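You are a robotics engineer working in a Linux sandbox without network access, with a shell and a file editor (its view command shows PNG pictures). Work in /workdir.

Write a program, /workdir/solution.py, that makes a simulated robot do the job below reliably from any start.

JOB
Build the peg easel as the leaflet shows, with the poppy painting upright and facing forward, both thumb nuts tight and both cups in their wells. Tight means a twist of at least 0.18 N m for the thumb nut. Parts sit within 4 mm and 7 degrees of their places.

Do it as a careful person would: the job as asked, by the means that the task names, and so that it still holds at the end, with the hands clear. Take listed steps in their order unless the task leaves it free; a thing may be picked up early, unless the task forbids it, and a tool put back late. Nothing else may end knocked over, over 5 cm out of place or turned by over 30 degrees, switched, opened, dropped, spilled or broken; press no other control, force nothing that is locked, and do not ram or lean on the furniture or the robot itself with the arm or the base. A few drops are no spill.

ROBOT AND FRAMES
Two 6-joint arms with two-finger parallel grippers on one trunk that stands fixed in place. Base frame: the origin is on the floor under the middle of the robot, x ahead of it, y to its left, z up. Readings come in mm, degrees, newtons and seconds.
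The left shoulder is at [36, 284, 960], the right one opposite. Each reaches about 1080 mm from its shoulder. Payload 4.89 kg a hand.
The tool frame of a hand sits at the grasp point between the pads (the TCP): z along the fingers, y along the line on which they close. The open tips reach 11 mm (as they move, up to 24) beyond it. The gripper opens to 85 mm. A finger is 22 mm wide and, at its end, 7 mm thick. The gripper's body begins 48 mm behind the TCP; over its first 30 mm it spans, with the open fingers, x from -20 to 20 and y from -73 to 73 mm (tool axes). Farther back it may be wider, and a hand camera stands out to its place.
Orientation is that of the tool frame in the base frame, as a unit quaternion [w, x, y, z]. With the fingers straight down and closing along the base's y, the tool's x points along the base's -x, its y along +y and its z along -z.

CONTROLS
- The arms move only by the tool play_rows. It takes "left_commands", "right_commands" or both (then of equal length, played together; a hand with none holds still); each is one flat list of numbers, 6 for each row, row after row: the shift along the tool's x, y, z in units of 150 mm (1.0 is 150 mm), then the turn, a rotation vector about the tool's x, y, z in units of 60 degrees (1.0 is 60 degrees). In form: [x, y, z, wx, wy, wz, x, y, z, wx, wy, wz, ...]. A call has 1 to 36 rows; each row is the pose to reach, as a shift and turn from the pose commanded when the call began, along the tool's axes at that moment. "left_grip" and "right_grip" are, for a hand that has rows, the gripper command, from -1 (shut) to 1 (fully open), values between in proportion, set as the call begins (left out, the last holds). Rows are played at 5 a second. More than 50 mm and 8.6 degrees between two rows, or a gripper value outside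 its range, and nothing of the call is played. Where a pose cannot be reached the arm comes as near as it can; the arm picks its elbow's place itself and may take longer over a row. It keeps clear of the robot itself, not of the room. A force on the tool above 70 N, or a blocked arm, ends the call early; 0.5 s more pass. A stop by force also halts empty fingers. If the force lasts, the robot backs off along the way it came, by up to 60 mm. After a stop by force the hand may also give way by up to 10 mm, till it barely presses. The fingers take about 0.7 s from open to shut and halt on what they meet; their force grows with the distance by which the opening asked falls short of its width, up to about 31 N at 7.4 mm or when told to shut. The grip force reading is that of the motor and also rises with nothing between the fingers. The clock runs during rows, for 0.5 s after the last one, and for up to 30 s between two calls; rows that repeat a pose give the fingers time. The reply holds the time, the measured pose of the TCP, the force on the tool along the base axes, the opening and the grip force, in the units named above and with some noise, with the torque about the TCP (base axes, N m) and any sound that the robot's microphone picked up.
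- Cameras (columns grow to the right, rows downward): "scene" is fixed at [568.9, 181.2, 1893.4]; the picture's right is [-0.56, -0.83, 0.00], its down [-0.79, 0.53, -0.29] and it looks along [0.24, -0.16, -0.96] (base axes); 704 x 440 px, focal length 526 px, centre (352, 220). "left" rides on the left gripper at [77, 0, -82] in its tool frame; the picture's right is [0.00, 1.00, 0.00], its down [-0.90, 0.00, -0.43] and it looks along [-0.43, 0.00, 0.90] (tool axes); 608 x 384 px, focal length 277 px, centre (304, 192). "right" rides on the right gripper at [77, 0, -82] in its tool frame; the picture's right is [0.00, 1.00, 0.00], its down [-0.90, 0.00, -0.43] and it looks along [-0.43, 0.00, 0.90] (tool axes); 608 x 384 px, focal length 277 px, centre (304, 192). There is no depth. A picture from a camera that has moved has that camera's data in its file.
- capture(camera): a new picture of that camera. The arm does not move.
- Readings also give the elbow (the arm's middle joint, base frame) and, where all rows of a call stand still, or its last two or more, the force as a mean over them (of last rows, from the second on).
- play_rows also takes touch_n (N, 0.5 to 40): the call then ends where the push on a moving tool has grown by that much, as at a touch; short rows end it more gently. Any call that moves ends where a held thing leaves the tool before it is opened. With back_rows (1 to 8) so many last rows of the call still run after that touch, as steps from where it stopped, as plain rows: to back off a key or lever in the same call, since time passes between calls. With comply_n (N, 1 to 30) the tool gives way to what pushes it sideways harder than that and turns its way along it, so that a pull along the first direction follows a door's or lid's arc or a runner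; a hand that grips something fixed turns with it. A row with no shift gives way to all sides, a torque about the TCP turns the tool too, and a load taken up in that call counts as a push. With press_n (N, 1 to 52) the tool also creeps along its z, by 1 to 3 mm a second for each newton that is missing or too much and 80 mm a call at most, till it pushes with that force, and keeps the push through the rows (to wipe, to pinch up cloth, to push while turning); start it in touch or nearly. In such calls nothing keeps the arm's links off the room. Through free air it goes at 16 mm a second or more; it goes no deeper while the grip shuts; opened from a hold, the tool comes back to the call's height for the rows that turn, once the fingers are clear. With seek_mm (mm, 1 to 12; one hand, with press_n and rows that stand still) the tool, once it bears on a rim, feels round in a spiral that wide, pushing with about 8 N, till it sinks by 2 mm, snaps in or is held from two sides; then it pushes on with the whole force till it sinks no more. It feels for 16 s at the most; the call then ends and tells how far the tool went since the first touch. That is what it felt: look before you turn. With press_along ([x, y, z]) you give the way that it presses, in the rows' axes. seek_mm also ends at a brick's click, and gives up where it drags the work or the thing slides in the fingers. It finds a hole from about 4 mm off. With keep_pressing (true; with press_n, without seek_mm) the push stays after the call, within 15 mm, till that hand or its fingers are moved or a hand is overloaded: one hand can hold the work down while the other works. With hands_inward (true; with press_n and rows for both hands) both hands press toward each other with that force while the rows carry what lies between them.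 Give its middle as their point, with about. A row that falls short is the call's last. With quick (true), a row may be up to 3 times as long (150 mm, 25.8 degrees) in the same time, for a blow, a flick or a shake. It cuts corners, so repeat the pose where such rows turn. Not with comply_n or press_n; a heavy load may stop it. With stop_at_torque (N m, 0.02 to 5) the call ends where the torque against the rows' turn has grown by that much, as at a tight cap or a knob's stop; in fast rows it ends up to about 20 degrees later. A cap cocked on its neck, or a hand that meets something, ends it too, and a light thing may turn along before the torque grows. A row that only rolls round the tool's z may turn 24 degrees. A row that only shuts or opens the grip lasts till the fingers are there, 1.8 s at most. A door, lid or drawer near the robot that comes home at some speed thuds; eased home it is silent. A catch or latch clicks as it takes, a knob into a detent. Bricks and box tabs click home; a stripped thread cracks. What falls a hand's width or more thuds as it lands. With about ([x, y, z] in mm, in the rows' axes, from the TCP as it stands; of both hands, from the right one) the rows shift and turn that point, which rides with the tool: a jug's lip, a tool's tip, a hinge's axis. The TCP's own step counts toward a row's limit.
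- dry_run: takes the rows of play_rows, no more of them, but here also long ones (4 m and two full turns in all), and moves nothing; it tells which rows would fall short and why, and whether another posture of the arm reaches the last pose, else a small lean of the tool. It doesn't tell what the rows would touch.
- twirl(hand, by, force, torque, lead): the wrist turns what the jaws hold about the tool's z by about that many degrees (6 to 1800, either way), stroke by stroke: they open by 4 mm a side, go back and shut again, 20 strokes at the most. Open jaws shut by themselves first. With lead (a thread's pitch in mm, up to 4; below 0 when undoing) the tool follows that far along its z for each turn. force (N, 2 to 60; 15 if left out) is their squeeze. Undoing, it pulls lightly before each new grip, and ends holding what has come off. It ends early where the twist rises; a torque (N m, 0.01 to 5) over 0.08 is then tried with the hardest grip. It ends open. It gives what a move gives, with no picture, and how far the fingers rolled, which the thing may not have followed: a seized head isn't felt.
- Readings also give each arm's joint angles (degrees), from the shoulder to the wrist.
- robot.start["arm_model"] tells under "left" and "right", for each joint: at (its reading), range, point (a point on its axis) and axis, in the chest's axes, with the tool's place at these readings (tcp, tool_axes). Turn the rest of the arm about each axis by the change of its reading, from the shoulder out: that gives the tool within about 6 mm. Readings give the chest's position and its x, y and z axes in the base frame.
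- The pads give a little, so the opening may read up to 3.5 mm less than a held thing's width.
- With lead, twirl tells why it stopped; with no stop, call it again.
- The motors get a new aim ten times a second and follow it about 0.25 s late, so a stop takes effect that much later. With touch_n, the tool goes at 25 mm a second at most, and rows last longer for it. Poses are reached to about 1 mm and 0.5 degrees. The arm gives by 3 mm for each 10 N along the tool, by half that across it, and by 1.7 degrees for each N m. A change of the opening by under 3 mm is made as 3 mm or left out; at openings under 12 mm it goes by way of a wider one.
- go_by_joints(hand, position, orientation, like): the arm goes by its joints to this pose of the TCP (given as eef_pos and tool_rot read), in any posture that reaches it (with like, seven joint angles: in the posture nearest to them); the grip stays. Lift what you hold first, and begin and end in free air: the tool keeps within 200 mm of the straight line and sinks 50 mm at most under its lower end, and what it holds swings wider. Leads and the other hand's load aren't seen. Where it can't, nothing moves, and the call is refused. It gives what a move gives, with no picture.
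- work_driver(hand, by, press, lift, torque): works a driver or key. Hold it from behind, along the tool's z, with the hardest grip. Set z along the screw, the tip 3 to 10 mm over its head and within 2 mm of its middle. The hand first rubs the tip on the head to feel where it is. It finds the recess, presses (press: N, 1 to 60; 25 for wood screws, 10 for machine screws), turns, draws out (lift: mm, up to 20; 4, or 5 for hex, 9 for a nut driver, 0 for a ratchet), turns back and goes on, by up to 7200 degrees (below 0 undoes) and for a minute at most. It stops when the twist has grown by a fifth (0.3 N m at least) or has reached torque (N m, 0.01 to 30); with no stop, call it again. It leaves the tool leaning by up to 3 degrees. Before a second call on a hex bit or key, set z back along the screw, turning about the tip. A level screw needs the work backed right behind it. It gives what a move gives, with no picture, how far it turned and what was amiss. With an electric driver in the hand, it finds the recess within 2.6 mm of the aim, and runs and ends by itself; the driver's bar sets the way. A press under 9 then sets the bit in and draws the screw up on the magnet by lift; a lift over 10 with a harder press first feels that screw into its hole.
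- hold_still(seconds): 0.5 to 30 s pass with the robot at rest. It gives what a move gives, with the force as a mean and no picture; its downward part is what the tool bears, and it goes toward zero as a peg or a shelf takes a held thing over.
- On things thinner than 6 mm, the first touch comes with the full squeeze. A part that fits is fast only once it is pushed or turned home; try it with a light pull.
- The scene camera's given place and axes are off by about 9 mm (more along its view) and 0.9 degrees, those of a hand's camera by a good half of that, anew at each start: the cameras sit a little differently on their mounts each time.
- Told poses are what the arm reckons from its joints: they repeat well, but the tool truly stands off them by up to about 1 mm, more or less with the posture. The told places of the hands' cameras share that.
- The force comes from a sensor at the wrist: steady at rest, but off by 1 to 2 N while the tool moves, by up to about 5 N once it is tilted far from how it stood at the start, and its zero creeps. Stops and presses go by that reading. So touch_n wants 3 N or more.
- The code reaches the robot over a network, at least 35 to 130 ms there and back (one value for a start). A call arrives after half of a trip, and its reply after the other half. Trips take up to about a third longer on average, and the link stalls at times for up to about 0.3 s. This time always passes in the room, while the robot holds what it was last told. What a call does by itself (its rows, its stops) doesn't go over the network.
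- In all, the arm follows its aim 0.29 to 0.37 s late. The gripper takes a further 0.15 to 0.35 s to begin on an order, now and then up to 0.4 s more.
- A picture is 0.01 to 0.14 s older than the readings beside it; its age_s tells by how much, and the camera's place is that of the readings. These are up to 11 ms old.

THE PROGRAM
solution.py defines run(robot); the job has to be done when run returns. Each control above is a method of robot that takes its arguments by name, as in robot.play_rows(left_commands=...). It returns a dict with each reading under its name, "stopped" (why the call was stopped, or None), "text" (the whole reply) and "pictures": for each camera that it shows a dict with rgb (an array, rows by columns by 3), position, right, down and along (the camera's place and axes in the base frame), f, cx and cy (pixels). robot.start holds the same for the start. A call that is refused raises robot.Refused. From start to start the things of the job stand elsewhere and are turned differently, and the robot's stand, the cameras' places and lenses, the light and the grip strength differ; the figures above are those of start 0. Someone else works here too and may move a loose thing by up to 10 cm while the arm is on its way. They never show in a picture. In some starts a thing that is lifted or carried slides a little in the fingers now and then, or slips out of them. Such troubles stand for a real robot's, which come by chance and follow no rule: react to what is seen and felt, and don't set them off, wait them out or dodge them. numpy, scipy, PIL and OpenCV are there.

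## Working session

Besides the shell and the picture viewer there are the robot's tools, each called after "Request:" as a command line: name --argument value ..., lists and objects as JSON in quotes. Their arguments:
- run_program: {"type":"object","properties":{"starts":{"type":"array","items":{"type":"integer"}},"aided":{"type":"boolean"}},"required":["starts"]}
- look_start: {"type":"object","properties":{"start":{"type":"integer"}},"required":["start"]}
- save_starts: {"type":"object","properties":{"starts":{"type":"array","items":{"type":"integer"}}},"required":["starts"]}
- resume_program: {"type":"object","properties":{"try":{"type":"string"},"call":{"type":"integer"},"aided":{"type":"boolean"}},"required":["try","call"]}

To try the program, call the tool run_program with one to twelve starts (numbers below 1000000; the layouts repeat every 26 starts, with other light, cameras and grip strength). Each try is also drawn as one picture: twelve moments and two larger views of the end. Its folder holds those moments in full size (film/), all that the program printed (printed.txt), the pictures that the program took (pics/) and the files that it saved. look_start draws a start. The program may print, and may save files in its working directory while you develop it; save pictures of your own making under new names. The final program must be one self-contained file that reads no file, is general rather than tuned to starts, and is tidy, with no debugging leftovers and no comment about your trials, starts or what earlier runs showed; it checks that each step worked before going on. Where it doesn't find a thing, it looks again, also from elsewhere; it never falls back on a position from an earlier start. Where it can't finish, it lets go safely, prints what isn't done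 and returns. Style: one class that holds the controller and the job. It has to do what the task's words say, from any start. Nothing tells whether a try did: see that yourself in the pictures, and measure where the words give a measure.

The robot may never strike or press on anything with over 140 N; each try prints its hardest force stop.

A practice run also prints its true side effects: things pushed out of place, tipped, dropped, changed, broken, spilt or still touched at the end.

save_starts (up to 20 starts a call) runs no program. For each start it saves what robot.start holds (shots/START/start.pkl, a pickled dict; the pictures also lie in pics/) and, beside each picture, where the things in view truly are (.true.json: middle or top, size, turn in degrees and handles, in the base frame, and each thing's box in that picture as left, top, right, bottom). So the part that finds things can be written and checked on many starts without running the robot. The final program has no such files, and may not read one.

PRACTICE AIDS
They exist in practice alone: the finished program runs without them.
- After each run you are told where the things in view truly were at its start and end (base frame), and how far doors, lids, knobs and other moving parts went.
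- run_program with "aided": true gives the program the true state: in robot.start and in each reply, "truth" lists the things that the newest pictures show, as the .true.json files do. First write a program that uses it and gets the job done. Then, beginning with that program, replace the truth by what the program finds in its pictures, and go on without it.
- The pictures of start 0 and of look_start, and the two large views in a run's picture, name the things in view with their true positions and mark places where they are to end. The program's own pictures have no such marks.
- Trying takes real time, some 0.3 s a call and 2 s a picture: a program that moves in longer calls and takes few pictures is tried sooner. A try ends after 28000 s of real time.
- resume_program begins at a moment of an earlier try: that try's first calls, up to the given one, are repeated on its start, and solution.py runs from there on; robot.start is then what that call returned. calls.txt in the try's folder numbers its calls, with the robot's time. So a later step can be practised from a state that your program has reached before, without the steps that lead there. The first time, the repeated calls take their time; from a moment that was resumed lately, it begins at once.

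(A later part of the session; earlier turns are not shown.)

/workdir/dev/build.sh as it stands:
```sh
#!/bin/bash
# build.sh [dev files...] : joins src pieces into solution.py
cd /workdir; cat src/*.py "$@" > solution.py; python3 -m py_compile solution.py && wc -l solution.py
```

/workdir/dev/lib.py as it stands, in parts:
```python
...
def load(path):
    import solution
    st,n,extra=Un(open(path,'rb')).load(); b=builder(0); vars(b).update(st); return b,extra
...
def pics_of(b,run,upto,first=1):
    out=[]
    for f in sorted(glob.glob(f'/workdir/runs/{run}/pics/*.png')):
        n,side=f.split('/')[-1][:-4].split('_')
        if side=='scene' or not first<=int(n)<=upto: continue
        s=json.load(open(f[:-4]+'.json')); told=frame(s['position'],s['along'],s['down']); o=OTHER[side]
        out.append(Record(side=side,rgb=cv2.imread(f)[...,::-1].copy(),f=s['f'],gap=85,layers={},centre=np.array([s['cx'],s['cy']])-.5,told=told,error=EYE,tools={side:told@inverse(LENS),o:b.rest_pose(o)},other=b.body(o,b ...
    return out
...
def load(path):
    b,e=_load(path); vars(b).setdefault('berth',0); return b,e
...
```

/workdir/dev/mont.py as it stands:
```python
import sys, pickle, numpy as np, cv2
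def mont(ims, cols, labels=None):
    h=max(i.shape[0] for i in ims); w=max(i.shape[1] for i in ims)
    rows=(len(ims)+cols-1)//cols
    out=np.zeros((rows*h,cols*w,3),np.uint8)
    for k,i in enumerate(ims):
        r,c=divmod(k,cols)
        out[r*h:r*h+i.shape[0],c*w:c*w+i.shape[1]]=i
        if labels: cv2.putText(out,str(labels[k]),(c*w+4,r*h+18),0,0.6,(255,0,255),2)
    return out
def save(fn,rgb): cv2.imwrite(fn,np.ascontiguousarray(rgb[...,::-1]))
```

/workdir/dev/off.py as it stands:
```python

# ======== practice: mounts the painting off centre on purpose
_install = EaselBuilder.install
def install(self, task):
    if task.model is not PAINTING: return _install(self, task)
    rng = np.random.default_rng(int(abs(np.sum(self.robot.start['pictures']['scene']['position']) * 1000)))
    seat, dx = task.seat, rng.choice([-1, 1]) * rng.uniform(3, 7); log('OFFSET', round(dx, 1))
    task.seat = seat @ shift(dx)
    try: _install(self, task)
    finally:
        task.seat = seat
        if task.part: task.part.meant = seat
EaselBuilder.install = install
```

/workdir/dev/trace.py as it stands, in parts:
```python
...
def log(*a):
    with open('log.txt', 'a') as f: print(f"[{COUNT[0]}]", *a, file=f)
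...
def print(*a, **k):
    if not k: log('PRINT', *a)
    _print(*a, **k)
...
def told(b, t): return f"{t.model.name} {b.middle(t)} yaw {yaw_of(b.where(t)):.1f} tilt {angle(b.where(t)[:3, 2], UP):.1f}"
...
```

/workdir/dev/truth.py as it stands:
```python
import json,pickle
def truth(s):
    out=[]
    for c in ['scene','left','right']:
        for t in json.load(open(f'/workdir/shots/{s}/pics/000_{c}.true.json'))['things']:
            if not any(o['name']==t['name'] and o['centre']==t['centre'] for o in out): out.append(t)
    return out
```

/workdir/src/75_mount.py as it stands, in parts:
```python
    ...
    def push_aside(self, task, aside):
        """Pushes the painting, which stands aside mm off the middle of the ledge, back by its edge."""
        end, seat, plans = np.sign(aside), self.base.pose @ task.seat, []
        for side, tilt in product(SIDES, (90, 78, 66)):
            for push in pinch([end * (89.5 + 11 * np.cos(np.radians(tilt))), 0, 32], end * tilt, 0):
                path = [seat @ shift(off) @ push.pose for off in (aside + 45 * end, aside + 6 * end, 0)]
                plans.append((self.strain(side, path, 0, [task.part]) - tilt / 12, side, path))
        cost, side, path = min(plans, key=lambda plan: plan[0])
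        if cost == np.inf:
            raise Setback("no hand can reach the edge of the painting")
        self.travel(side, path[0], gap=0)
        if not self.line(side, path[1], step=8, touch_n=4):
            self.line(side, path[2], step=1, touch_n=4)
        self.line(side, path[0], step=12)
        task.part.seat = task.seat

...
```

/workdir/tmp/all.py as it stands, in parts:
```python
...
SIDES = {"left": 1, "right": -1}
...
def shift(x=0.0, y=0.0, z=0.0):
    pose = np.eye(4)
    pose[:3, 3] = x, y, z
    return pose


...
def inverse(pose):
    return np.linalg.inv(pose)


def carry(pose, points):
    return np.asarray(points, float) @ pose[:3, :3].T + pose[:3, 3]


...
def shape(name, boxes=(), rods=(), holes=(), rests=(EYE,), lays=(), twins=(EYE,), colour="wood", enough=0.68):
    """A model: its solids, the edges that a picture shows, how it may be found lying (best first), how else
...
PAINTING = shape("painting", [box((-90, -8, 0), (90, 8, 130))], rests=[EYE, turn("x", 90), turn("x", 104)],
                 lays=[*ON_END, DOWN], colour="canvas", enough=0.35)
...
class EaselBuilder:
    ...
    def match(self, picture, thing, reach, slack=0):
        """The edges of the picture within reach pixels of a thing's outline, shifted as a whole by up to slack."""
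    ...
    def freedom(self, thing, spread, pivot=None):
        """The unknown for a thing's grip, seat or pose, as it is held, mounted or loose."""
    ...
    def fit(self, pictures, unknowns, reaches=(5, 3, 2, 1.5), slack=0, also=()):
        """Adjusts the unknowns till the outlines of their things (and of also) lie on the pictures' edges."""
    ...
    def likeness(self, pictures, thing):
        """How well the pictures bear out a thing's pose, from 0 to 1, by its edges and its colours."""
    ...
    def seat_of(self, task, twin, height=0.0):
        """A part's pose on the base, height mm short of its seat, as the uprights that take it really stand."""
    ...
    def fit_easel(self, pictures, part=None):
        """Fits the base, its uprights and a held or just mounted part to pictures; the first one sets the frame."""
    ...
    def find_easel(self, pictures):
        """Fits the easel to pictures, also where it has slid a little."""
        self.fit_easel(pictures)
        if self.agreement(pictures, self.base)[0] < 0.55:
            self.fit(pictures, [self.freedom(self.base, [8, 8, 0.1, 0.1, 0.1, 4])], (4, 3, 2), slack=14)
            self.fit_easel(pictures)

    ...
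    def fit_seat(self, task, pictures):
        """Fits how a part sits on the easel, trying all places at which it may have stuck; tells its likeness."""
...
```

View /workdir/runs/079_start2039/o0692_examine.jpg

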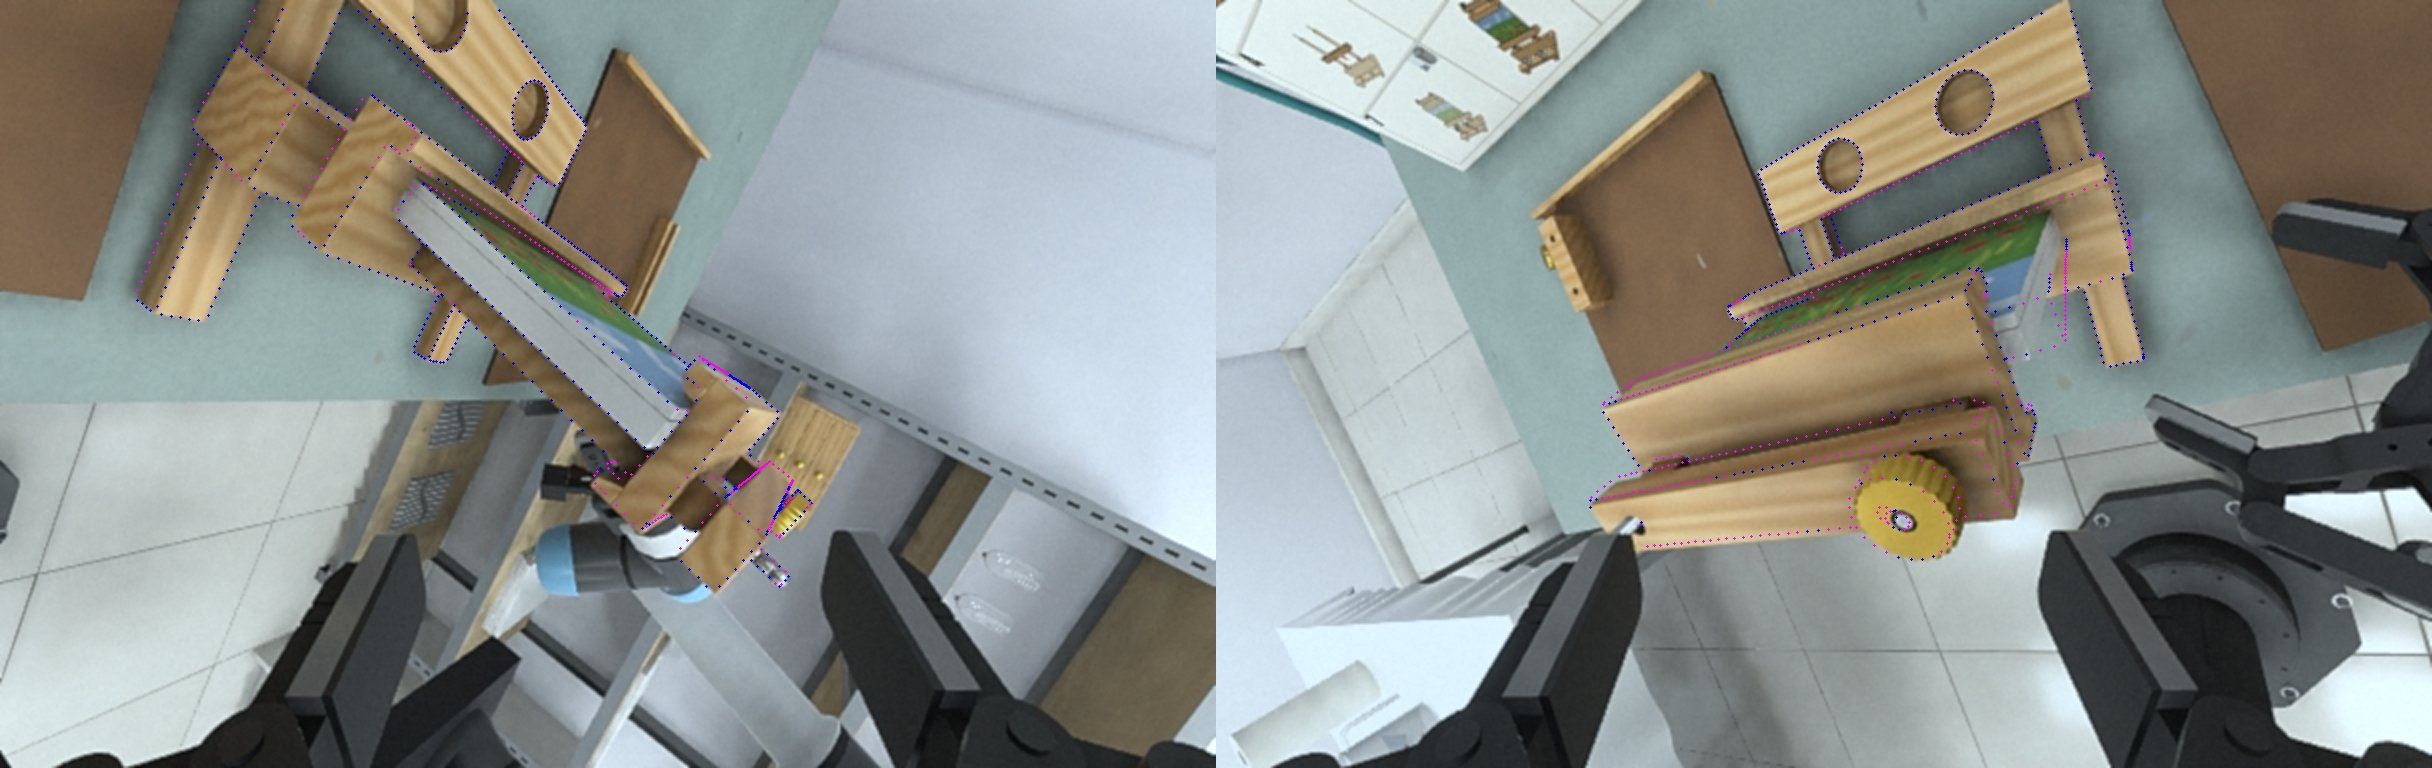

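```bash
cd /workdir; export OMP_NUM_THREADS=1 OPENBLAS_NUM_THREADS=1
cat > tmp/paintset.py <<'E'
import re,glob,pickle,os,numpy as np
cases=[]
for d in sorted(glob.glob('/workdir/runs/079_*')+glob.glob('/workdir/runs/08*_*')):
    if not os.path.exists(d+'/log.txt'): continue
    L=[(int(m[1]),m[2]) for m in (re.match(r'\[(\d+)\] (.*)',l) for l in open(d+'/log.txt').read().split('\n')) if m]
    caps=[int(l.split()[0]) for l in open(d+'/calls.txt') if 'capture' in l]
    pics=sorted((int(f.split('/')[-1].split('_')[0]),f) for f in glob.glob(d+'/pics/*.png')); pics=[p for p in pics if p[0]>0]
    if len(pics)!=len(caps): print(d,len(pics),len(caps)); continue
    pic=dict(zip(caps,pics)); cks=sorted((int(os.path.basename(f)[1:5]),f) for f in glob.glob(d+'/c*.pkl'))
    for i,(n,t) in enumerate(L):
        if t.startswith('  aside'):
            j=max(k for k in range(i) if L[k][1].startswith('  fit base') and 'part [' in L[k][1])
            npic=len(L[j][1].split('like [')[1].split(']')[0].split())//2
            T={}
            for m,u in L[i-2:i+3]:
                if 'TRUE' in u and 'on mast' in u: T[u.split('TRUE ')[1].split(' [')[0]]=[float(x) for x in u.split('on mast')[1].strip()[1:-1].split()]
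            if len(T)<3 or 'poppy field painting' not in T: continue
            ck=[f for k,f in cks if k>=n] or [cks[-1][1]]
            cases.append(dict(run=os.path.basename(d),n=n,pics=[pic[k][0] for k in [k for k in caps if k<=n][-npic:]],true=T['poppy field painting'][0],rel=T['poppy field painting'][0]-(T['canvas ledge'][0]+T['top canvas holder'][0])/2,ck=ck[0],said=float(t.split()[1])))
pickle.dump(cases,open('/workdir/tmp/paintset.pkl','wb')); print(len(cases))
E=np.array([c['said']-c['true'] for c in cases]); print(np.sort(E).round(1)); print(np.sort([c['said']-c['rel'] for c in cases]).round(1))
E
python3 tmp/paintset.py
cat > tmp/paintev.py <<'E'
exec(open('/workdir/dev/lib.py').read())
from multiprocessing import Pool
cases=pickle.load(open('/workdir/tmp/paintset.pkl','rb'))
def setup(c):
    b,_=load(c['ck']); P=[]
    for n in c['pics']: P+=pics_of(b,c['run'],n,n)
    for p in P: p.told=p.told@b.trim[p.side]
    task=b.tasks[5]; b.held={s:None for s in SIDES}
    task.part.seat=b.seat_of(task,task.twin)
    return b,P,task
def one(c):
    b,P,task=setup(c); t=task.part; out=[]
    h=lambda: carry(inverse(task.seat)@t.seat,PAINTING.middle)[0]
    l=b.fit_seat(task,P); out.append((h(),l))
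    for spread,slack,st in (([3,.7,.5,.5,.3,.3],5,range(-12,13,6)),([3,.5,.3,.2,.1,.1],0,range(-12,13,3)),([2,.7,.5,.3,.1,.1],0,range(-12,13,3))):
        tries=[]
        for x in st:
            t.seat=task.seat@shift(x); b.fit(P,[b.freedom(t,spread)],(4,3,2,1.5) if slack else (3,2,1.5),slack=slack); tries.append((b.likeness(P,t),h()))
        out.append(max(tries)[::-1])
    return out
if __name__=='__main__':
    with Pool(2) as p: R=np.array(p.map(one,cases))
    np.save('/workdir/tmp/paintR.npy',R)
    T=np.array([c['true'] for c in cases])
    for v in range(R.shape[1]):
        H=R[:,v,0]-T; print(v,'mean',H.mean().round(2),'sd',H.std().round(2),'like',np.percentile(R[:,v,1],[0,2,10,50]),np.sort(H)[[0,1,2,3,-4,-3,-2,-1]])
E
time python3 tmp/paintev.py
```

```text
93
[-7.8 -6.  -2.4 -2.2 -2.  -1.5 -1.5 -1.4 -1.4 -1.3 -1.3 -1.3 -1.3 -1.3
 -1.2 -1.2 -1.1 -1.1 -1.  -1.  -0.9 -0.9 -0.9 -0.9 -0.9 -0.9 -0.9 -0.8
 -0.8 -0.8 -0.7 -0.7 -0.7 -0.7 -0.6 -0.6 -0.6 -0.6 -0.6 -0.5 -0.5 -0.5
 -0.4 -0.4 -0.4 -0.4 -0.3 -0.3 -0.3 -0.2 -0.2 -0.2 -0.2 -0.2 -0.2 -0.1
 -0.1  0.   0.   0.   0.   0.   0.1  0.2  0.3  0.3  0.3  0.3  0.5  0.5
  0.6  0.6  0.7  0.7  0.8  0.9  1.1  1.2  1.3  1.4  1.4  1.4  1.5  1.5
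  1.6  1.6  1.7  1.7  1.8  1.9  2.   2.2  3.4]
[-7.6 -6.8 -1.3 -1.2 -1.2 -1.  -1.  -1.  -0.9 -0.9 -0.9 -0.9 -0.8 -0.8
 -0.7 -0.7 -0.7 -0.7 -0.6 -0.6 -0.6 -0.6 -0.6 -0.5 -0.5 -0.5 -0.5 -0.5
 -0.5 -0.5 -0.4 -0.4 -0.3 -0.3 -0.3 -0.3 -0.2 -0.2 -0.2 -0.2 -0.2 -0.2
 -0.1 -0.1 -0.1 -0.  -0.  -0.  -0.   0.   0.1  0.1  0.1  0.1  0.1  0.1
  0.1  0.1  0.2  0.2  0.2  0.2  0.2  0.2  0.2  0.3  0.3  0.3  0.4  0.4
  0.4  0.4  0.5  0.5  0.5  0.5  0.6  0.6  0.6  0.7  0.7  0.7  0.7  0.8
  0.8  0.8  0.8  0.9  0.9  0.9  1.   1.1  3.4]
0 mean -0.31 sd 1.45 like [0.4  0.41 0.65 0.76] [-7.28 -4.07 -3.24 -2.57  2.03  2.27  2.33  3.81]
1 mean -0.34 sd 1.6 like [0.19 0.41 0.62 0.76] [-9.13 -4.12 -3.95 -3.92  2.04  2.25  2.25  3.75]
2 mean -0.2 sd 1.17 like [0.38 0.4  0.6  0.75] [-4.57 -2.23 -2.21 -1.83  2.06  2.09  2.25  2.31]
3 mean -0.17 sd 1.22 like [0.38 0.4  0.61 0.76] [-4.37 -2.23 -2.22 -1.82  2.07  2.26  2.29  3.72]
real	1m24.892s
user	2m44.791s
sys	0m0.943s
```

```bash
cd /workdir; export OMP_NUM_THREADS=1 OPENBLAS_NUM_THREADS=1
cat > tmp/paintev.py <<'E'
exec(open('/workdir/dev/lib.py').read())
from multiprocessing import Pool
cases=pickle.load(open('/workdir/tmp/paintset.pkl','rb'))
def setup(c):
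    b,_=load(c['ck']); P=[]
    for n in c['pics']: P+=pics_of(b,c['run'],n,n)
    for p in P: p.told=p.told@b.trim[p.side]
    task=b.tasks[5]; b.held={s:None for s in SIDES}
    task.part.seat=b.seat_of(task,task.twin)
    return b,P,task
def one(c):
    b,P,task=setup(c); t=task.part; out=[]
    h=lambda: carry(inverse(task.seat)@t.seat,PAINTING.middle)[0]
    b.find_easel(P); b.fit_easel(P,t)
    for spread,slack,st in (([3,.5,.3,.2,.1,.1],5,range(-36,37,4)),([3,.5,.3,.2,.1,.1],0,range(-36,37,4)),([3,.3,.2,.1,.1,.1],0,range(-36,37,4))):
        tries=[]
        for x in st:
            t.seat=task.seat@shift(x); b.fit(P,[b.freedom(t,spread)],(4,3,2,1.5),slack=slack); tries.append((b.likeness(P,t),h()))
        out.append(max(tries)[::-1])
    return out
if __name__=='__main__':
    with Pool(2) as p: R=np.array(p.map(one,cases))
    np.save('/workdir/tmp/paintR.npy',R)
    T=np.array([c['rel'] for c in cases])
    for v in range(R.shape[1]):
        H=R[:,v,0]-T; print(v,'mean',H.mean().round(2),'sd',H.std().round(2),'like',np.percentile(R[:,v,1],[0,2,10,50]),np.sort(H)[[0,1,2,3,-4,-3,-2,-1]])
        for k in np.flatnonzero(abs(H)>2): print('   ',cases[k]['run'],cases[k]['n'],T[k].round(1),R[k,v])
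E
time python3 tmp/paintev.py; awk '/def vantage/,/def find_again/' src/50_look.py
```

```text
0 mean -0.23 sd 1.64 like [0.39 0.41 0.61 0.75] [-9.91 -9.62 -1.54 -1.4   1.25  1.39  1.89  3.66]
    079_start2039 692 4.8 [-5.06  0.5 ]
    079_start2039 861 4.4 [-5.22  0.42]
    079_start2046 781 -6.6 [-2.89  0.7 ]
1 mean -0.03 sd 1.69 like [0.38 0.41 0.61 0.75] [-9.95 -1.54 -1.41 -1.26  1.4   1.85  3.66 10.08]
    079_start2039 692 4.8 [-5.1   0.51]
    079_start2046 781 -6.6 [-2.89  0.7 ]
    079_start2053 1035 4.3 [14.38  0.41]
2 mean -0.0 sd 1.74 like [0.37 0.41 0.58 0.75] [-10.11  -1.51  -1.42  -1.22   1.86   2.43   3.46  10.41]
    079_start2039 692 4.8 [-5.26  0.47]
    079_start2044 670 -4.6 [-2.12  0.58]
    079_start2046 781 -6.6 [-3.09  0.69]
    079_start2053 1035 4.3 [14.71  0.49]
    def vantage(self, side, points, distance, slants, taken=(), without=None, coming=()):
        """A tool pose within easy reach that shows the points well, from another side than the eyes taken.

        It keeps clear of the poses that the other tool is coming to.
        """
        centre, other = points.mean(0), np.vstack([self.other_arm(side, pose) for pose in [None, *coming]])
        balls = self.body(OTHER[side], self.aim[OTHER[side]], self.gap(OTHER[side]))
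        things = [(t.model, self.where(t)) for t in self.things if t is not without]
        rolls = np.array([turn("z", roll) for roll in range(0, 360, 30)])
        poses, costs = [], []
        for slant, azimuth in product({*slants, min(slants) - 15}, range(0, 360, 20)):
            ray = shift(*centre) @ turn("z", azimuth) @ turn("y", 180 - slant)
            alike = sum(max(0, 1 - angle(-ray[:3, 2], before - centre) / 60) for before in taken)
            for scale in (1, 1.25, 1.6):
                hid = 1 - self.unblocked(carry(ray, [0, 0, -scale * distance]), points, balls, things).mean()
                poses += list(ray @ rolls @ shift(0, 0.12 * scale * distance, -scale * distance) @ inverse(LENS))
                costs += [5 * hid + 4 * alike + 3 * (scale - 1) + 0.7 * (slant not in slants)] * len(rolls)
        joints, spare = self.solve_joints(side, poses)
        effort = length((joints - self.solve_joints(side, self.aim[side])[0]) * [1, 1, 0.6, 0.6, 0.6, 0.3])
        order = [k for k in np.argsort(costs + effort / 100) if spare[k] > 10]
        clear = (poses[k] for k in order if self.free_room(side, poses[k], other, 85) > 14)
        return next((pose for pose in islice(clear, 6) if self.route(side, pose) is not None), None)

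    def look_at(self, side, points, distance, count, slants=(20, 35), without=None):
        """Up to count pictures of the points from different sides."""
        pictures = []
        for _ in range(count):
            taken = [picture.told[:3, 3] for picture in pictures]
            pose = self.vantage(side, points, distance, slants, taken, without)
            if pose is None:
                self.park_other(side)
                pose = self.vantage(side, points, distance, slants, taken, without)
            if pose is None and not pictures and self.park(side):
                pose = self.vantage(side, points, distance, slants, taken, without)
            if pose is not None:
                self.travel(side, pose, gap=85)
                pictures.append(self.capture(side))
        return pictures

    def loose(self):
        return [t for t in self.things if t.seat is None and t.model.grasps and not self.is_held(t)]

    def is_gone(self, pictures, thing):
        """Whether the pictures show a thing's place well, and the thing is not there."""
        shown = sum(self.in_sight(p, carry(thing.pose, thing.model.cloud), thing).mean() for p in pictures
                    if length(p.told[:3, 3] - self.middle(thing)) < 380)
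        if shown < 1.3 or self.likeness(pictures, thing) > 0.8 * thing.model.enough:
            return False
        before = thing.pose
        if self.settle(pictures, thing, rough=True) > thing.model.enough:
            return False
        thing.pose = before
        return True

    def lose(self, thing):
        """Books a thing as fallen to the table, to be looked for."""
        thing.pose, thing.seat = shift(*self.middle(thing)[:2], self.table.height) @ thing.model.rests[0], None
        thing.fell = True
        self.lost.append(thing)

    def free_hand(self, thing):
        """The empty hand that is nearest to a thing."""
        empty = [side for side in SIDES if not self.held[side]]
        return max(empty, key=lambda side: SIDES[side] * (self.middle(thing)[1] - 1))

    def candidates(self, thing, pictures, window, count):
        """Where in the window a known thing may be instead: pairs of likeness and pose, the best first."""
        everything, family = self.things, self.family(thing)
        self.things = [t for t in everything if not any(t is member for member in family)]
        try:
            found = self.search(thing.model, pictures, window, thing.model.rests, count) if pictures else []
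            return [(likeness, t.pose) for likeness, t in found if not self.crowded(t)]
        finally:
            self.things = everything

    def find_again(self, thing):
real	1m50.369s
user	3m31.043s
sys	0m0.786s
```

```bash
cd /workdir; sed -i 's/for side, tilt in product(SIDES, (90, 78, 66)):/for side, tilt in product(SIDES, (45, 53, 61)):/' src/75_mount.py; grep -n "45, 53, 61" src/*.py; dev/build.sh dev/trace.py dev/off.py
```

```text
src/75_mount.py:222:        for side, tilt in product(SIDES, (45, 53, 61)):
src/77_nut.py:14:            for spot, tilt in product(spots, (45, 53, 61)) if cost < np.inf else ():
2694 solution.py
```

Request:
run_program --starts '[2054,2055,2056,2057,2058,2059]' --aided true

```text
start 2054: the program ran to its end; ended at 2509 s after 1201 calls; force stops 0; side effects: none; picture: runs/080_start2054/film.png
truly, at the start (base frame, mm): easel base middle [813.0, -14.0, 770.0], turned 0.0 degrees; easel upright middle [863.0, 205.0, 754.0], turned -90.0 degrees; easel peg middle [776.0, 379.0, 762.0], turned 1.0 degrees; dipper cup middle [703.0, 284.0, 759.0], turned 102.0 degrees; easel upright middle [863.0, 149.0, 754.0], turned -90.0 degrees; easel peg middle [819.0, 416.0, 748.0], turned 96.0 degrees; dipper cup middle [699.0, -348.0, 759.0], turned 149.0 degrees; canvas ledge middle [861.0, -203.0, 760.0], turned -1.0 degrees; poppy field painting middle [857.0, -387.0, 811.0], turned 179.0 degrees; top canvas holder middle [904.0, -294.0, 757.0], turned -1.0 degrees; head rail middle [900.0, 265.0, 754.0], turned 0.0 degrees; thumb nut middle [947.0, 404.0, 747.0], turned 102.0 degrees; thumb nut middle [882.0, 384.0, 747.0], turned 45.0 degrees; ledge parts board middle [859.0, -292.0, 753.0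], turned -91.0 degrees; upright parts board middle [860.0, 245.0, 758.0], turned -90.0 degrees
truly, at the end (base frame, mm): easel base middle [792.0, -1.0, 770.0], turned 99.0 degrees; easel upright middle [748.0, 52.0, 892.0], turned 99.0 degrees; dipper cup middle [877.0, -33.0, 775.0], turned -173.0 degrees; easel upright middle [766.0, -66.0, 892.0], turned 99.0 degrees; easel peg middle [796.0, -62.0, 816.0], turned -108.0 degrees; dipper cup middle [863.0, 56.0, 775.0], turned 85.0 degrees; canvas ledge middle [779.0, -3.0, 838.0], turned 99.0 degrees; poppy field painting middle [770.0, -6.0, 908.0], turned 99.0 degrees; top canvas holder middle [750.0, -7.0, 973.0], turned 99.0 degrees; head rail middle [732.0, -11.0, 1002.0], turned -81.0 degrees; thumb nut middle [721.0, 48.0, 1017.0], turned -50.0 degrees; thumb nut middle [740.0, -70.0, 1017.0], turned -47.0 degrees
Setback: the easel is not where it was.
Setback: the base cannot be found.
Not done: peg

start 2055: the program ran to its end; ended at 2047 s after 983 calls; force stops 0; side effects: none; picture: runs/080_start2055/film.png
truly, at the start (base frame, mm): easel base middle [796.0, -116.0, 770.0], turned 6.0 degrees; easel upright middle [813.0, 105.0, 754.0], turned -90.0 degrees; easel peg middle [651.0, 220.0, 749.0], turned 39.0 degrees; dipper cup middle [654.0, 153.0, 760.0], turned 104.0 degrees; easel upright middle [813.0, 49.0, 754.0], turned -90.0 degrees; easel peg middle [872.0, 261.0, 754.0], turned -94.0 degrees; dipper cup middle [658.0, -351.0, 760.0], turned -83.0 degrees; canvas ledge middle [817.0, -304.0, 760.0], turned -4.0 degrees; poppy field painting middle [805.0, -487.0, 811.0], turned 176.0 degrees; top canvas holder middle [856.0, -397.0, 757.0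], turned -4.0 degrees; head rail middle [850.0, 165.0, 754.0], turned 0.0 degrees; thumb nut middle [826.0, 219.0, 753.0], turned -23.0 degrees; thumb nut middle [782.0, 289.0, 747.0], turned 50.0 degrees; ledge parts board middle [812.0, -393.0, 753.0], turned -94.0 degrees; upright parts board middle [810.0, 145.0, 758.0], turned -90.0 degrees
truly, at the end (base frame, mm): easel base middle [760.0, -117.0, 770.0], turned 76.0 degrees; easel upright middle [712.0, -167.0, 892.0], turned 75.0 degrees; dipper cup middle [826.0, -180.0, 775.0], turned -150.0 degrees; easel upright middle [740.0, -51.0, 892.0], turned 75.0 degrees; dipper cup middle [846.0, -91.0, 775.0], turned -107.0 degrees; canvas ledge middle [747.0, -114.0, 838.0], turned 76.0 degrees; poppy field painting middle [739.0, -111.0, 908.0], turned 76.0 degrees; top canvas holder middle [720.0, -108.0, 973.0], turned 76.0 degrees; head rail middle [702.0, -102.0, 1002.0], turned -104.0 degrees; thumb nut middle [687.0, -161.0, 1018.0], turned 176.0 degrees; thumb nut middle [715.0, -45.0, 1017.0], turned -154.0 degrees; ledge parts board middle [812.0, -393.0, 753.0], turned -94.0 degrees
The easel is built.

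start 2056: the program ran to its end; ended at 2636 s after 1336 calls; force stops 0; side effects: none; picture: runs/080_start2056/film.png
truly, at the start (base frame, mm): easel base middle [784.0, -111.0, 770.0], turned 88.0 degrees; easel upright middle [813.0, 105.0, 754.0], turned -90.0 degrees; easel peg middle [750.0, 224.0, 754.0], turned -59.0 degrees; dipper cup middle [679.0, 160.0, 761.0], turned -126.0 degrees; easel upright middle [813.0, 49.0, 754.0], turned -90.0 degrees; easel peg middle [846.0, 296.0, 748.0], turned 56.0 degrees; dipper cup middle [653.0, -292.0, 759.0], turned -169.0 degrees; canvas ledge middle [810.0, -316.0, 760.0], turned 0.0 degrees; poppy field painting middle [810.0, -500.0, 811.0], turned 180.0 degrees; top canvas holder middle [855.0, -406.0, 757.0], turned 0.0 degrees; head rail middle [804.0, 176.0, 754.0], turned -178.0 degrees; thumb nut middle [902.0, 291.0, 747.0], turned 155.0 degrees; thumb nut middle [745.0, 273.0, 753.0], turned -178.0 degrees; upright parts board middle [810.0, 145.0, 758.0], turned -90.0 degrees; ledge parts board middle [810.0, -405.0, 753.0], turned -90.0 degrees
truly, at the end (base frame, mm): easel base middle [760.0, -143.0, 770.0], turned 165.0 degrees; easel upright middle [693.0, -163.0, 892.0], turned 165.0 degrees; easel peg middle [814.0, -173.0, 815.0], turned 168.0 degrees; dipper cup middle [679.0, 160.0, 761.0], turned -126.0 degrees; easel upright middle [809.0, -193.0, 892.0], turned 165.0 degrees; easel peg middle [698.0, -143.0, 815.0], turned -7.0 degrees; dipper cup middle [704.0, -315.0, 761.0], turned 151.0 degrees; canvas ledge middle [751.0, 360.0, 754.0], turned 2.0 degrees; poppy field painting middle [810.0, -500.0, 811.0], turned 180.0 degrees; top canvas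 holder middle [855.0, -406.0, 757.0], turned 0.0 degrees; head rail middle [804.0, 176.0, 754.0], turned -178.0 degrees; thumb nut middle [902.0, 291.0, 747.0], turned 155.0 degrees; thumb nut middle [745.0, 273.0, 753.0], turned -178.0 degrees; ledge parts board middle [810.0, -405.0, 753.0], turned -90.0 degrees
Setback: the easel is not where it was.
Setback: the base cannot be carried to its place.
Setback: the base cannot be carried to its place.
Setback: the base cannot be carried to its place.
Setback: the base cannot be carried to its place.
Setback: the base cannot be carried to its place.
Setback: the base cannot be carried to its place.
Setback: the base cannot be carried to its place.
Cannot go on: too many setbacks.
Not done: ledge, painting, holder, rail, nut, nut, cup, cup

start 2057: the program ran to its end; ended at 1916 s after 921 calls; force stops 0; side effects: none; picture: runs/080_start2057/film.png
truly, at the start (base frame, mm): easel base middle [856.0, -35.0, 770.0], turned -98.0 degrees; easel upright middle [814.0, 203.0, 754.0], turned -90.0 degrees; easel peg middle [763.0, 372.0, 754.0], turned 10.0 degrees; dipper cup middle [690.0, 263.0, 761.0], turned 8.0 degrees; easel upright middle [814.0, 147.0, 754.0], turned -90.0 degrees; easel peg middle [749.0, 292.0, 754.0], turned -66.0 degrees; dipper cup middle [678.0, -322.0, 761.0], turned 93.0 degrees; canvas ledge middle [810.0, -216.0, 760.0], turned 0.0 degrees; poppy field painting middle [810.0, -400.0, 811.0], turned 180.0 degrees; top canvas holder middle [855.0, -306.0, 757.0], turned 0.0 degrees; head rail middle [867.0, 270.0, 754.0], turned 13.0 degrees; thumb nut middle [831.0, 372.0, 753.0], turned 113.0 degrees; thumb nut middle [717.0, 353.0, 753.0], turned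 19.0 degrees; upright parts board middle [811.0, 243.0, 758.0], turned -90.0 degrees; ledge parts board middle [810.0, -305.0, 753.0], turned -90.0 degrees
truly, at the end (base frame, mm): easel base middle [759.0, -9.0, 770.0], turned 87.0 degrees; easel upright middle [727.0, 52.0, 892.0], turned 86.0 degrees; dipper cup middle [840.0, 31.0, 775.0], turned 66.0 degrees; easel upright middle [721.0, -67.0, 892.0], turned 86.0 degrees; dipper cup middle [835.0, -58.0, 775.0], turned 44.0 degrees; canvas ledge middle [746.0, -9.0, 838.0], turned 87.0 degrees; poppy field painting middle [737.0, -8.0, 908.0], turned 87.0 degrees; top canvas holder middle [718.0, -7.0, 973.0], turned 87.0 degrees; head rail middle [699.0, -6.0, 1002.0], turned -93.0 degrees; thumb nut middle [701.0, 54.0, 1017.0], turned 59.0 degrees; thumb nut middle [695.0, -66.0, 1017.0], turned -83.0 degrees
Setback: the left arm was stopped: stopped in row 3 (left hand): the held thing left the tool; the commanded pose is now the measured one.
The easel is built.

start 2058: the program ran to its end; ended at 1959 s after 932 calls; force stops 0; side effects: none; picture: runs/080_start2058/film.png
truly, at the start (base frame, mm): easel base middle [913.0, 15.0, 770.0], turned -89.0 degrees; easel upright middle [871.0, 252.0, 754.0], turned -84.0 degrees; easel peg middle [741.0, 453.0, 748.0], turned 112.0 degrees; dipper cup middle [702.0, 326.0, 759.0], turned -77.0 degrees; easel upright middle [878.0, 196.0, 754.0], turned -84.0 degrees; easel peg middle [769.0, 326.0, 754.0], turned 6.0 degrees; dipper cup middle [698.0, -335.0, 758.0], turned -55.0 degrees; canvas ledge middle [860.0, -166.0, 760.0], turned 0.0 degrees; poppy field painting middle [860.0, -350.0, 811.0], turned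 -180.0 degrees; top canvas holder middle [905.0, -256.0, 757.0], turned 0.0 degrees; head rail middle [919.0, 325.0, 754.0], turned 179.0 degrees; thumb nut middle [840.0, 411.0, 753.0], turned -64.0 degrees; thumb nut middle [722.0, 374.0, 753.0], turned 92.0 degrees; ledge parts board middle [860.0, -255.0, 753.0], turned -90.0 degrees; upright parts board middle [864.0, 292.0, 758.0], turned -84.0 degrees
truly, at the end (base frame, mm): easel base middle [800.0, 30.0, 770.0], turned 93.0 degrees; easel upright middle [762.0, 88.0, 892.0], turned 92.0 degrees; dipper cup middle [876.0, 78.0, 775.0], turned -6.0 degrees; easel upright middle [768.0, -31.0, 892.0], turned 92.0 degrees; dipper cup middle [880.0, -11.0, 775.0], turned -128.0 degrees; canvas ledge middle [787.0, 29.0, 838.0], turned 93.0 degrees; poppy field painting middle [778.0, 31.0, 908.0], turned 92.0 degrees; top canvas holder middle [759.0, 29.0, 973.0], turned 93.0 degrees; head rail middle [740.0, 27.0, 1002.0], turned 93.0 degrees; thumb nut middle [741.0, -32.0, 1017.0], turned 167.0 degrees; thumb nut middle [736.0, 87.0, 1017.0], turned -80.0 degrees
The easel is built.

start 2059: the program ran to its end; ended at 1983 s after 981 calls; force stops 0; side effects: none; picture: runs/080_start2059/film.png
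truly, at the start (base frame, mm): easel base middle [845.0, -72.0, 770.0], turned -92.0 degrees; easel upright middle [813.0, 155.0, 754.0], turned -90.0 degrees; easel peg middle [886.0, 337.0, 762.0], turned -130.0 degrees; dipper cup middle [736.0, 234.0, 761.0], turned 75.0 degrees; easel upright middle [813.0, 99.0, 754.0], turned -90.0 degrees; easel peg middle [658.0, 239.0, 749.0], turned -51.0 degrees; dipper cup middle [672.0, -380.0, 761.0], turned 176.0 degrees; canvas ledge middle [834.0, -258.0, 760.0], turned 6.0 degrees; poppy field painting middle [805.0, -443.0, 811.0], turned 177.0 degrees; top canvas holder middle [812.0, -365.0, 757.0], turned 14.0 degrees; head rail middle [850.0, 215.0, 754.0], turned 0.0 degrees; thumb nut middle [764.0, 343.0, 747.0], turned 46.0 degrees; thumb nut middle [694.0, 314.0, 753.0], turned 165.0 degrees; ledge parts board middle [810.0, -348.0, 753.0], turned -93.0 degrees; upright parts board middle [810.0, 195.0, 758.0], turned -90.0 degrees
truly, at the end (base frame, mm): easel base middle [758.0, -60.0, 770.0], turned 80.0 degrees; easel upright middle [732.0, 5.0, 892.0], turned 80.0 degrees; dipper cup middle [843.0, -28.0, 775.0], turned -39.0 degrees; easel upright middle [713.0, -113.0, 892.0], turned 80.0 degrees; dipper cup middle [827.0, -117.0, 775.0], turned 107.0 degrees; canvas ledge middle [745.0, -58.0, 838.0], turned 80.0 degrees; poppy field painting middle [736.0, -54.0, 908.0], turned 80.0 degrees; top canvas holder middle [716.0, -53.0, 973.0], turned 81.0 degrees; head rail middle [698.0, -49.0, 1002.0], turned -99.0 degrees; thumb nut middle [706.0, 9.0, 1017.0], turned -155.0 degrees; thumb nut middle [686.0, -108.0, 1017.0], turned 53.0 degrees; ledge parts board middle [810.0, -348.0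, 753.0], turned -93.0 degrees
The easel is built.
```

```bash
cd /workdir; for d in runs/080_*; do echo == $d; grep -h "OFFSET\|NUDGE\|  aside\|VERDICT\|PRINT\|PULL\|SETBACK" $d/log.txt | cut -c1-200; done
```

```text
== runs/080_start2054
[363] OFFSET -6.6
[529] SETBACK in observe : the easel is not where it was
[529] PRINT Setback: the easel is not where it was.
[575] SETBACK in find_again : the base cannot be found
[575] PRINT Setback: the base cannot be found.
[836] PULL
[875] PULL
[914]   aside -3.5 True
[914] NUDGE -3.5
[928]   aside -1.0 True
[1041] PULL
[1084]   aside -1.6 True
[1200] PRINT Not done: peg
[1200] VERDICT FAILED upr 0.8 | upr 0.7 | peg 0.5 | peg 9.6 BAD tilt 6 yaw 0 | led 0.7 | pai 2.0 | hol 1.4 | rai 2.2 | nut 0.4 | nut 0.8 | cup 0.5 | cup 0.6
== runs/080_start2055
[440] OFFSET 3.1
[702] PULL
[742]   aside 2.8 True
[742] NUDGE 2.8
[757]   aside 1.1 True
[875]   aside 1.0 True
[982] PRINT The easel is built.
[982] VERDICT OK upr 0.8 | upr 0.7 | peg 0.4 | peg 0.6 | led 0.9 | pai 1.0 | hol 1.0 | rai 1.4 | nut 1.9 | nut 1.3 | cup 0.8 | cup 1.7
== runs/080_start2056
[368] SETBACK in observe : the easel is not where it was
[368] PRINT Setback: the easel is not where it was.
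[539] PRINT Setback: the base cannot be carried to its place.
[674] PRINT Setback: the base cannot be carried to its place.
[806] PRINT Setback: the base cannot be carried to its place.
[935] PRINT Setback: the base cannot be carried to its place.
[1068] PRINT Setback: the base cannot be carried to its place.
[1200] PRINT Setback: the base cannot be carried to its place.
[1334] PRINT Setback: the base cannot be carried to its place.
[1334] PRINT Cannot go on: too many setbacks.
[1335] PRINT Not done: ledge, painting, holder, rail, nut, nut, cup, cup
[1335] VERDICT FAILED upr 1.6 | upr 0.5 | peg 1.0 | peg 0.4 | ledge UNSEEN | painting UNSEEN | holder UNSEEN | rail UNSEEN | nut UNSEEN | nut UNSEEN | cup UNSEEN | cup UNSEEN
== runs/080_start2057
[377] OFFSET 4.1
[637]   aside 3.1 True
[637] NUDGE 3.1
[639] SETBACK in travel : the left arm was stopped: stopped in row 3 (left hand): the held thing left the tool; the commanded pose is now the measured one
[639] PRINT Setback: the left arm was stopped: stopped in row 3 (left hand): the held thing left the tool; the commanded pose is now the measured one.
[658]   aside 3.4 True
[658] NUDGE 3.4
[674]   aside 0.3 True
[783] PULL
[828]   aside 0.7 True
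[920] PRINT The easel is built.
[920] VERDICT OK upr 0.8 | upr 0.3 | peg 1.3 | peg 0.4 | led 0.9 | pai 0.9 | hol 0.4 | rai 1.5 | nut 0.9 | nut 0.6 | cup 0.1 | cup 0.9
== runs/080_start2058
[391] OFFSET 6.9
[671]   aside 6.6 True
[671] NUDGE 6.6
[684]   aside 0.9 True
[786] PULL
[830]   aside 1.4 True
[931] PRINT The easel is built.
[931] VERDICT OK upr 0.3 | upr 0.8 | peg 1.3 | peg 0.8 | led 0.7 | pai 2.3 | hol 1.2 | rai 1.5 | nut 1.2 | nut 0.9 | cup 0.8 | cup 1.0
== runs/080_start2059
[417] OFFSET 6.5
[690] PULL
[728]   aside 6.4 True
[728] NUDGE 6.4
[741]   aside 1.3 True
[833] PULL
[878]   aside 1.2 True
[980] PRINT The easel is built.
[980] VERDICT OK upr 1.8 | upr 0.2 | peg 0.7 | peg 0.7 | led 0.7 | pai 2.6 | hol 1.4 | rai 2.4 | nut 0.8 | nut 1.8 | cup 1.1 | cup 1.3
```

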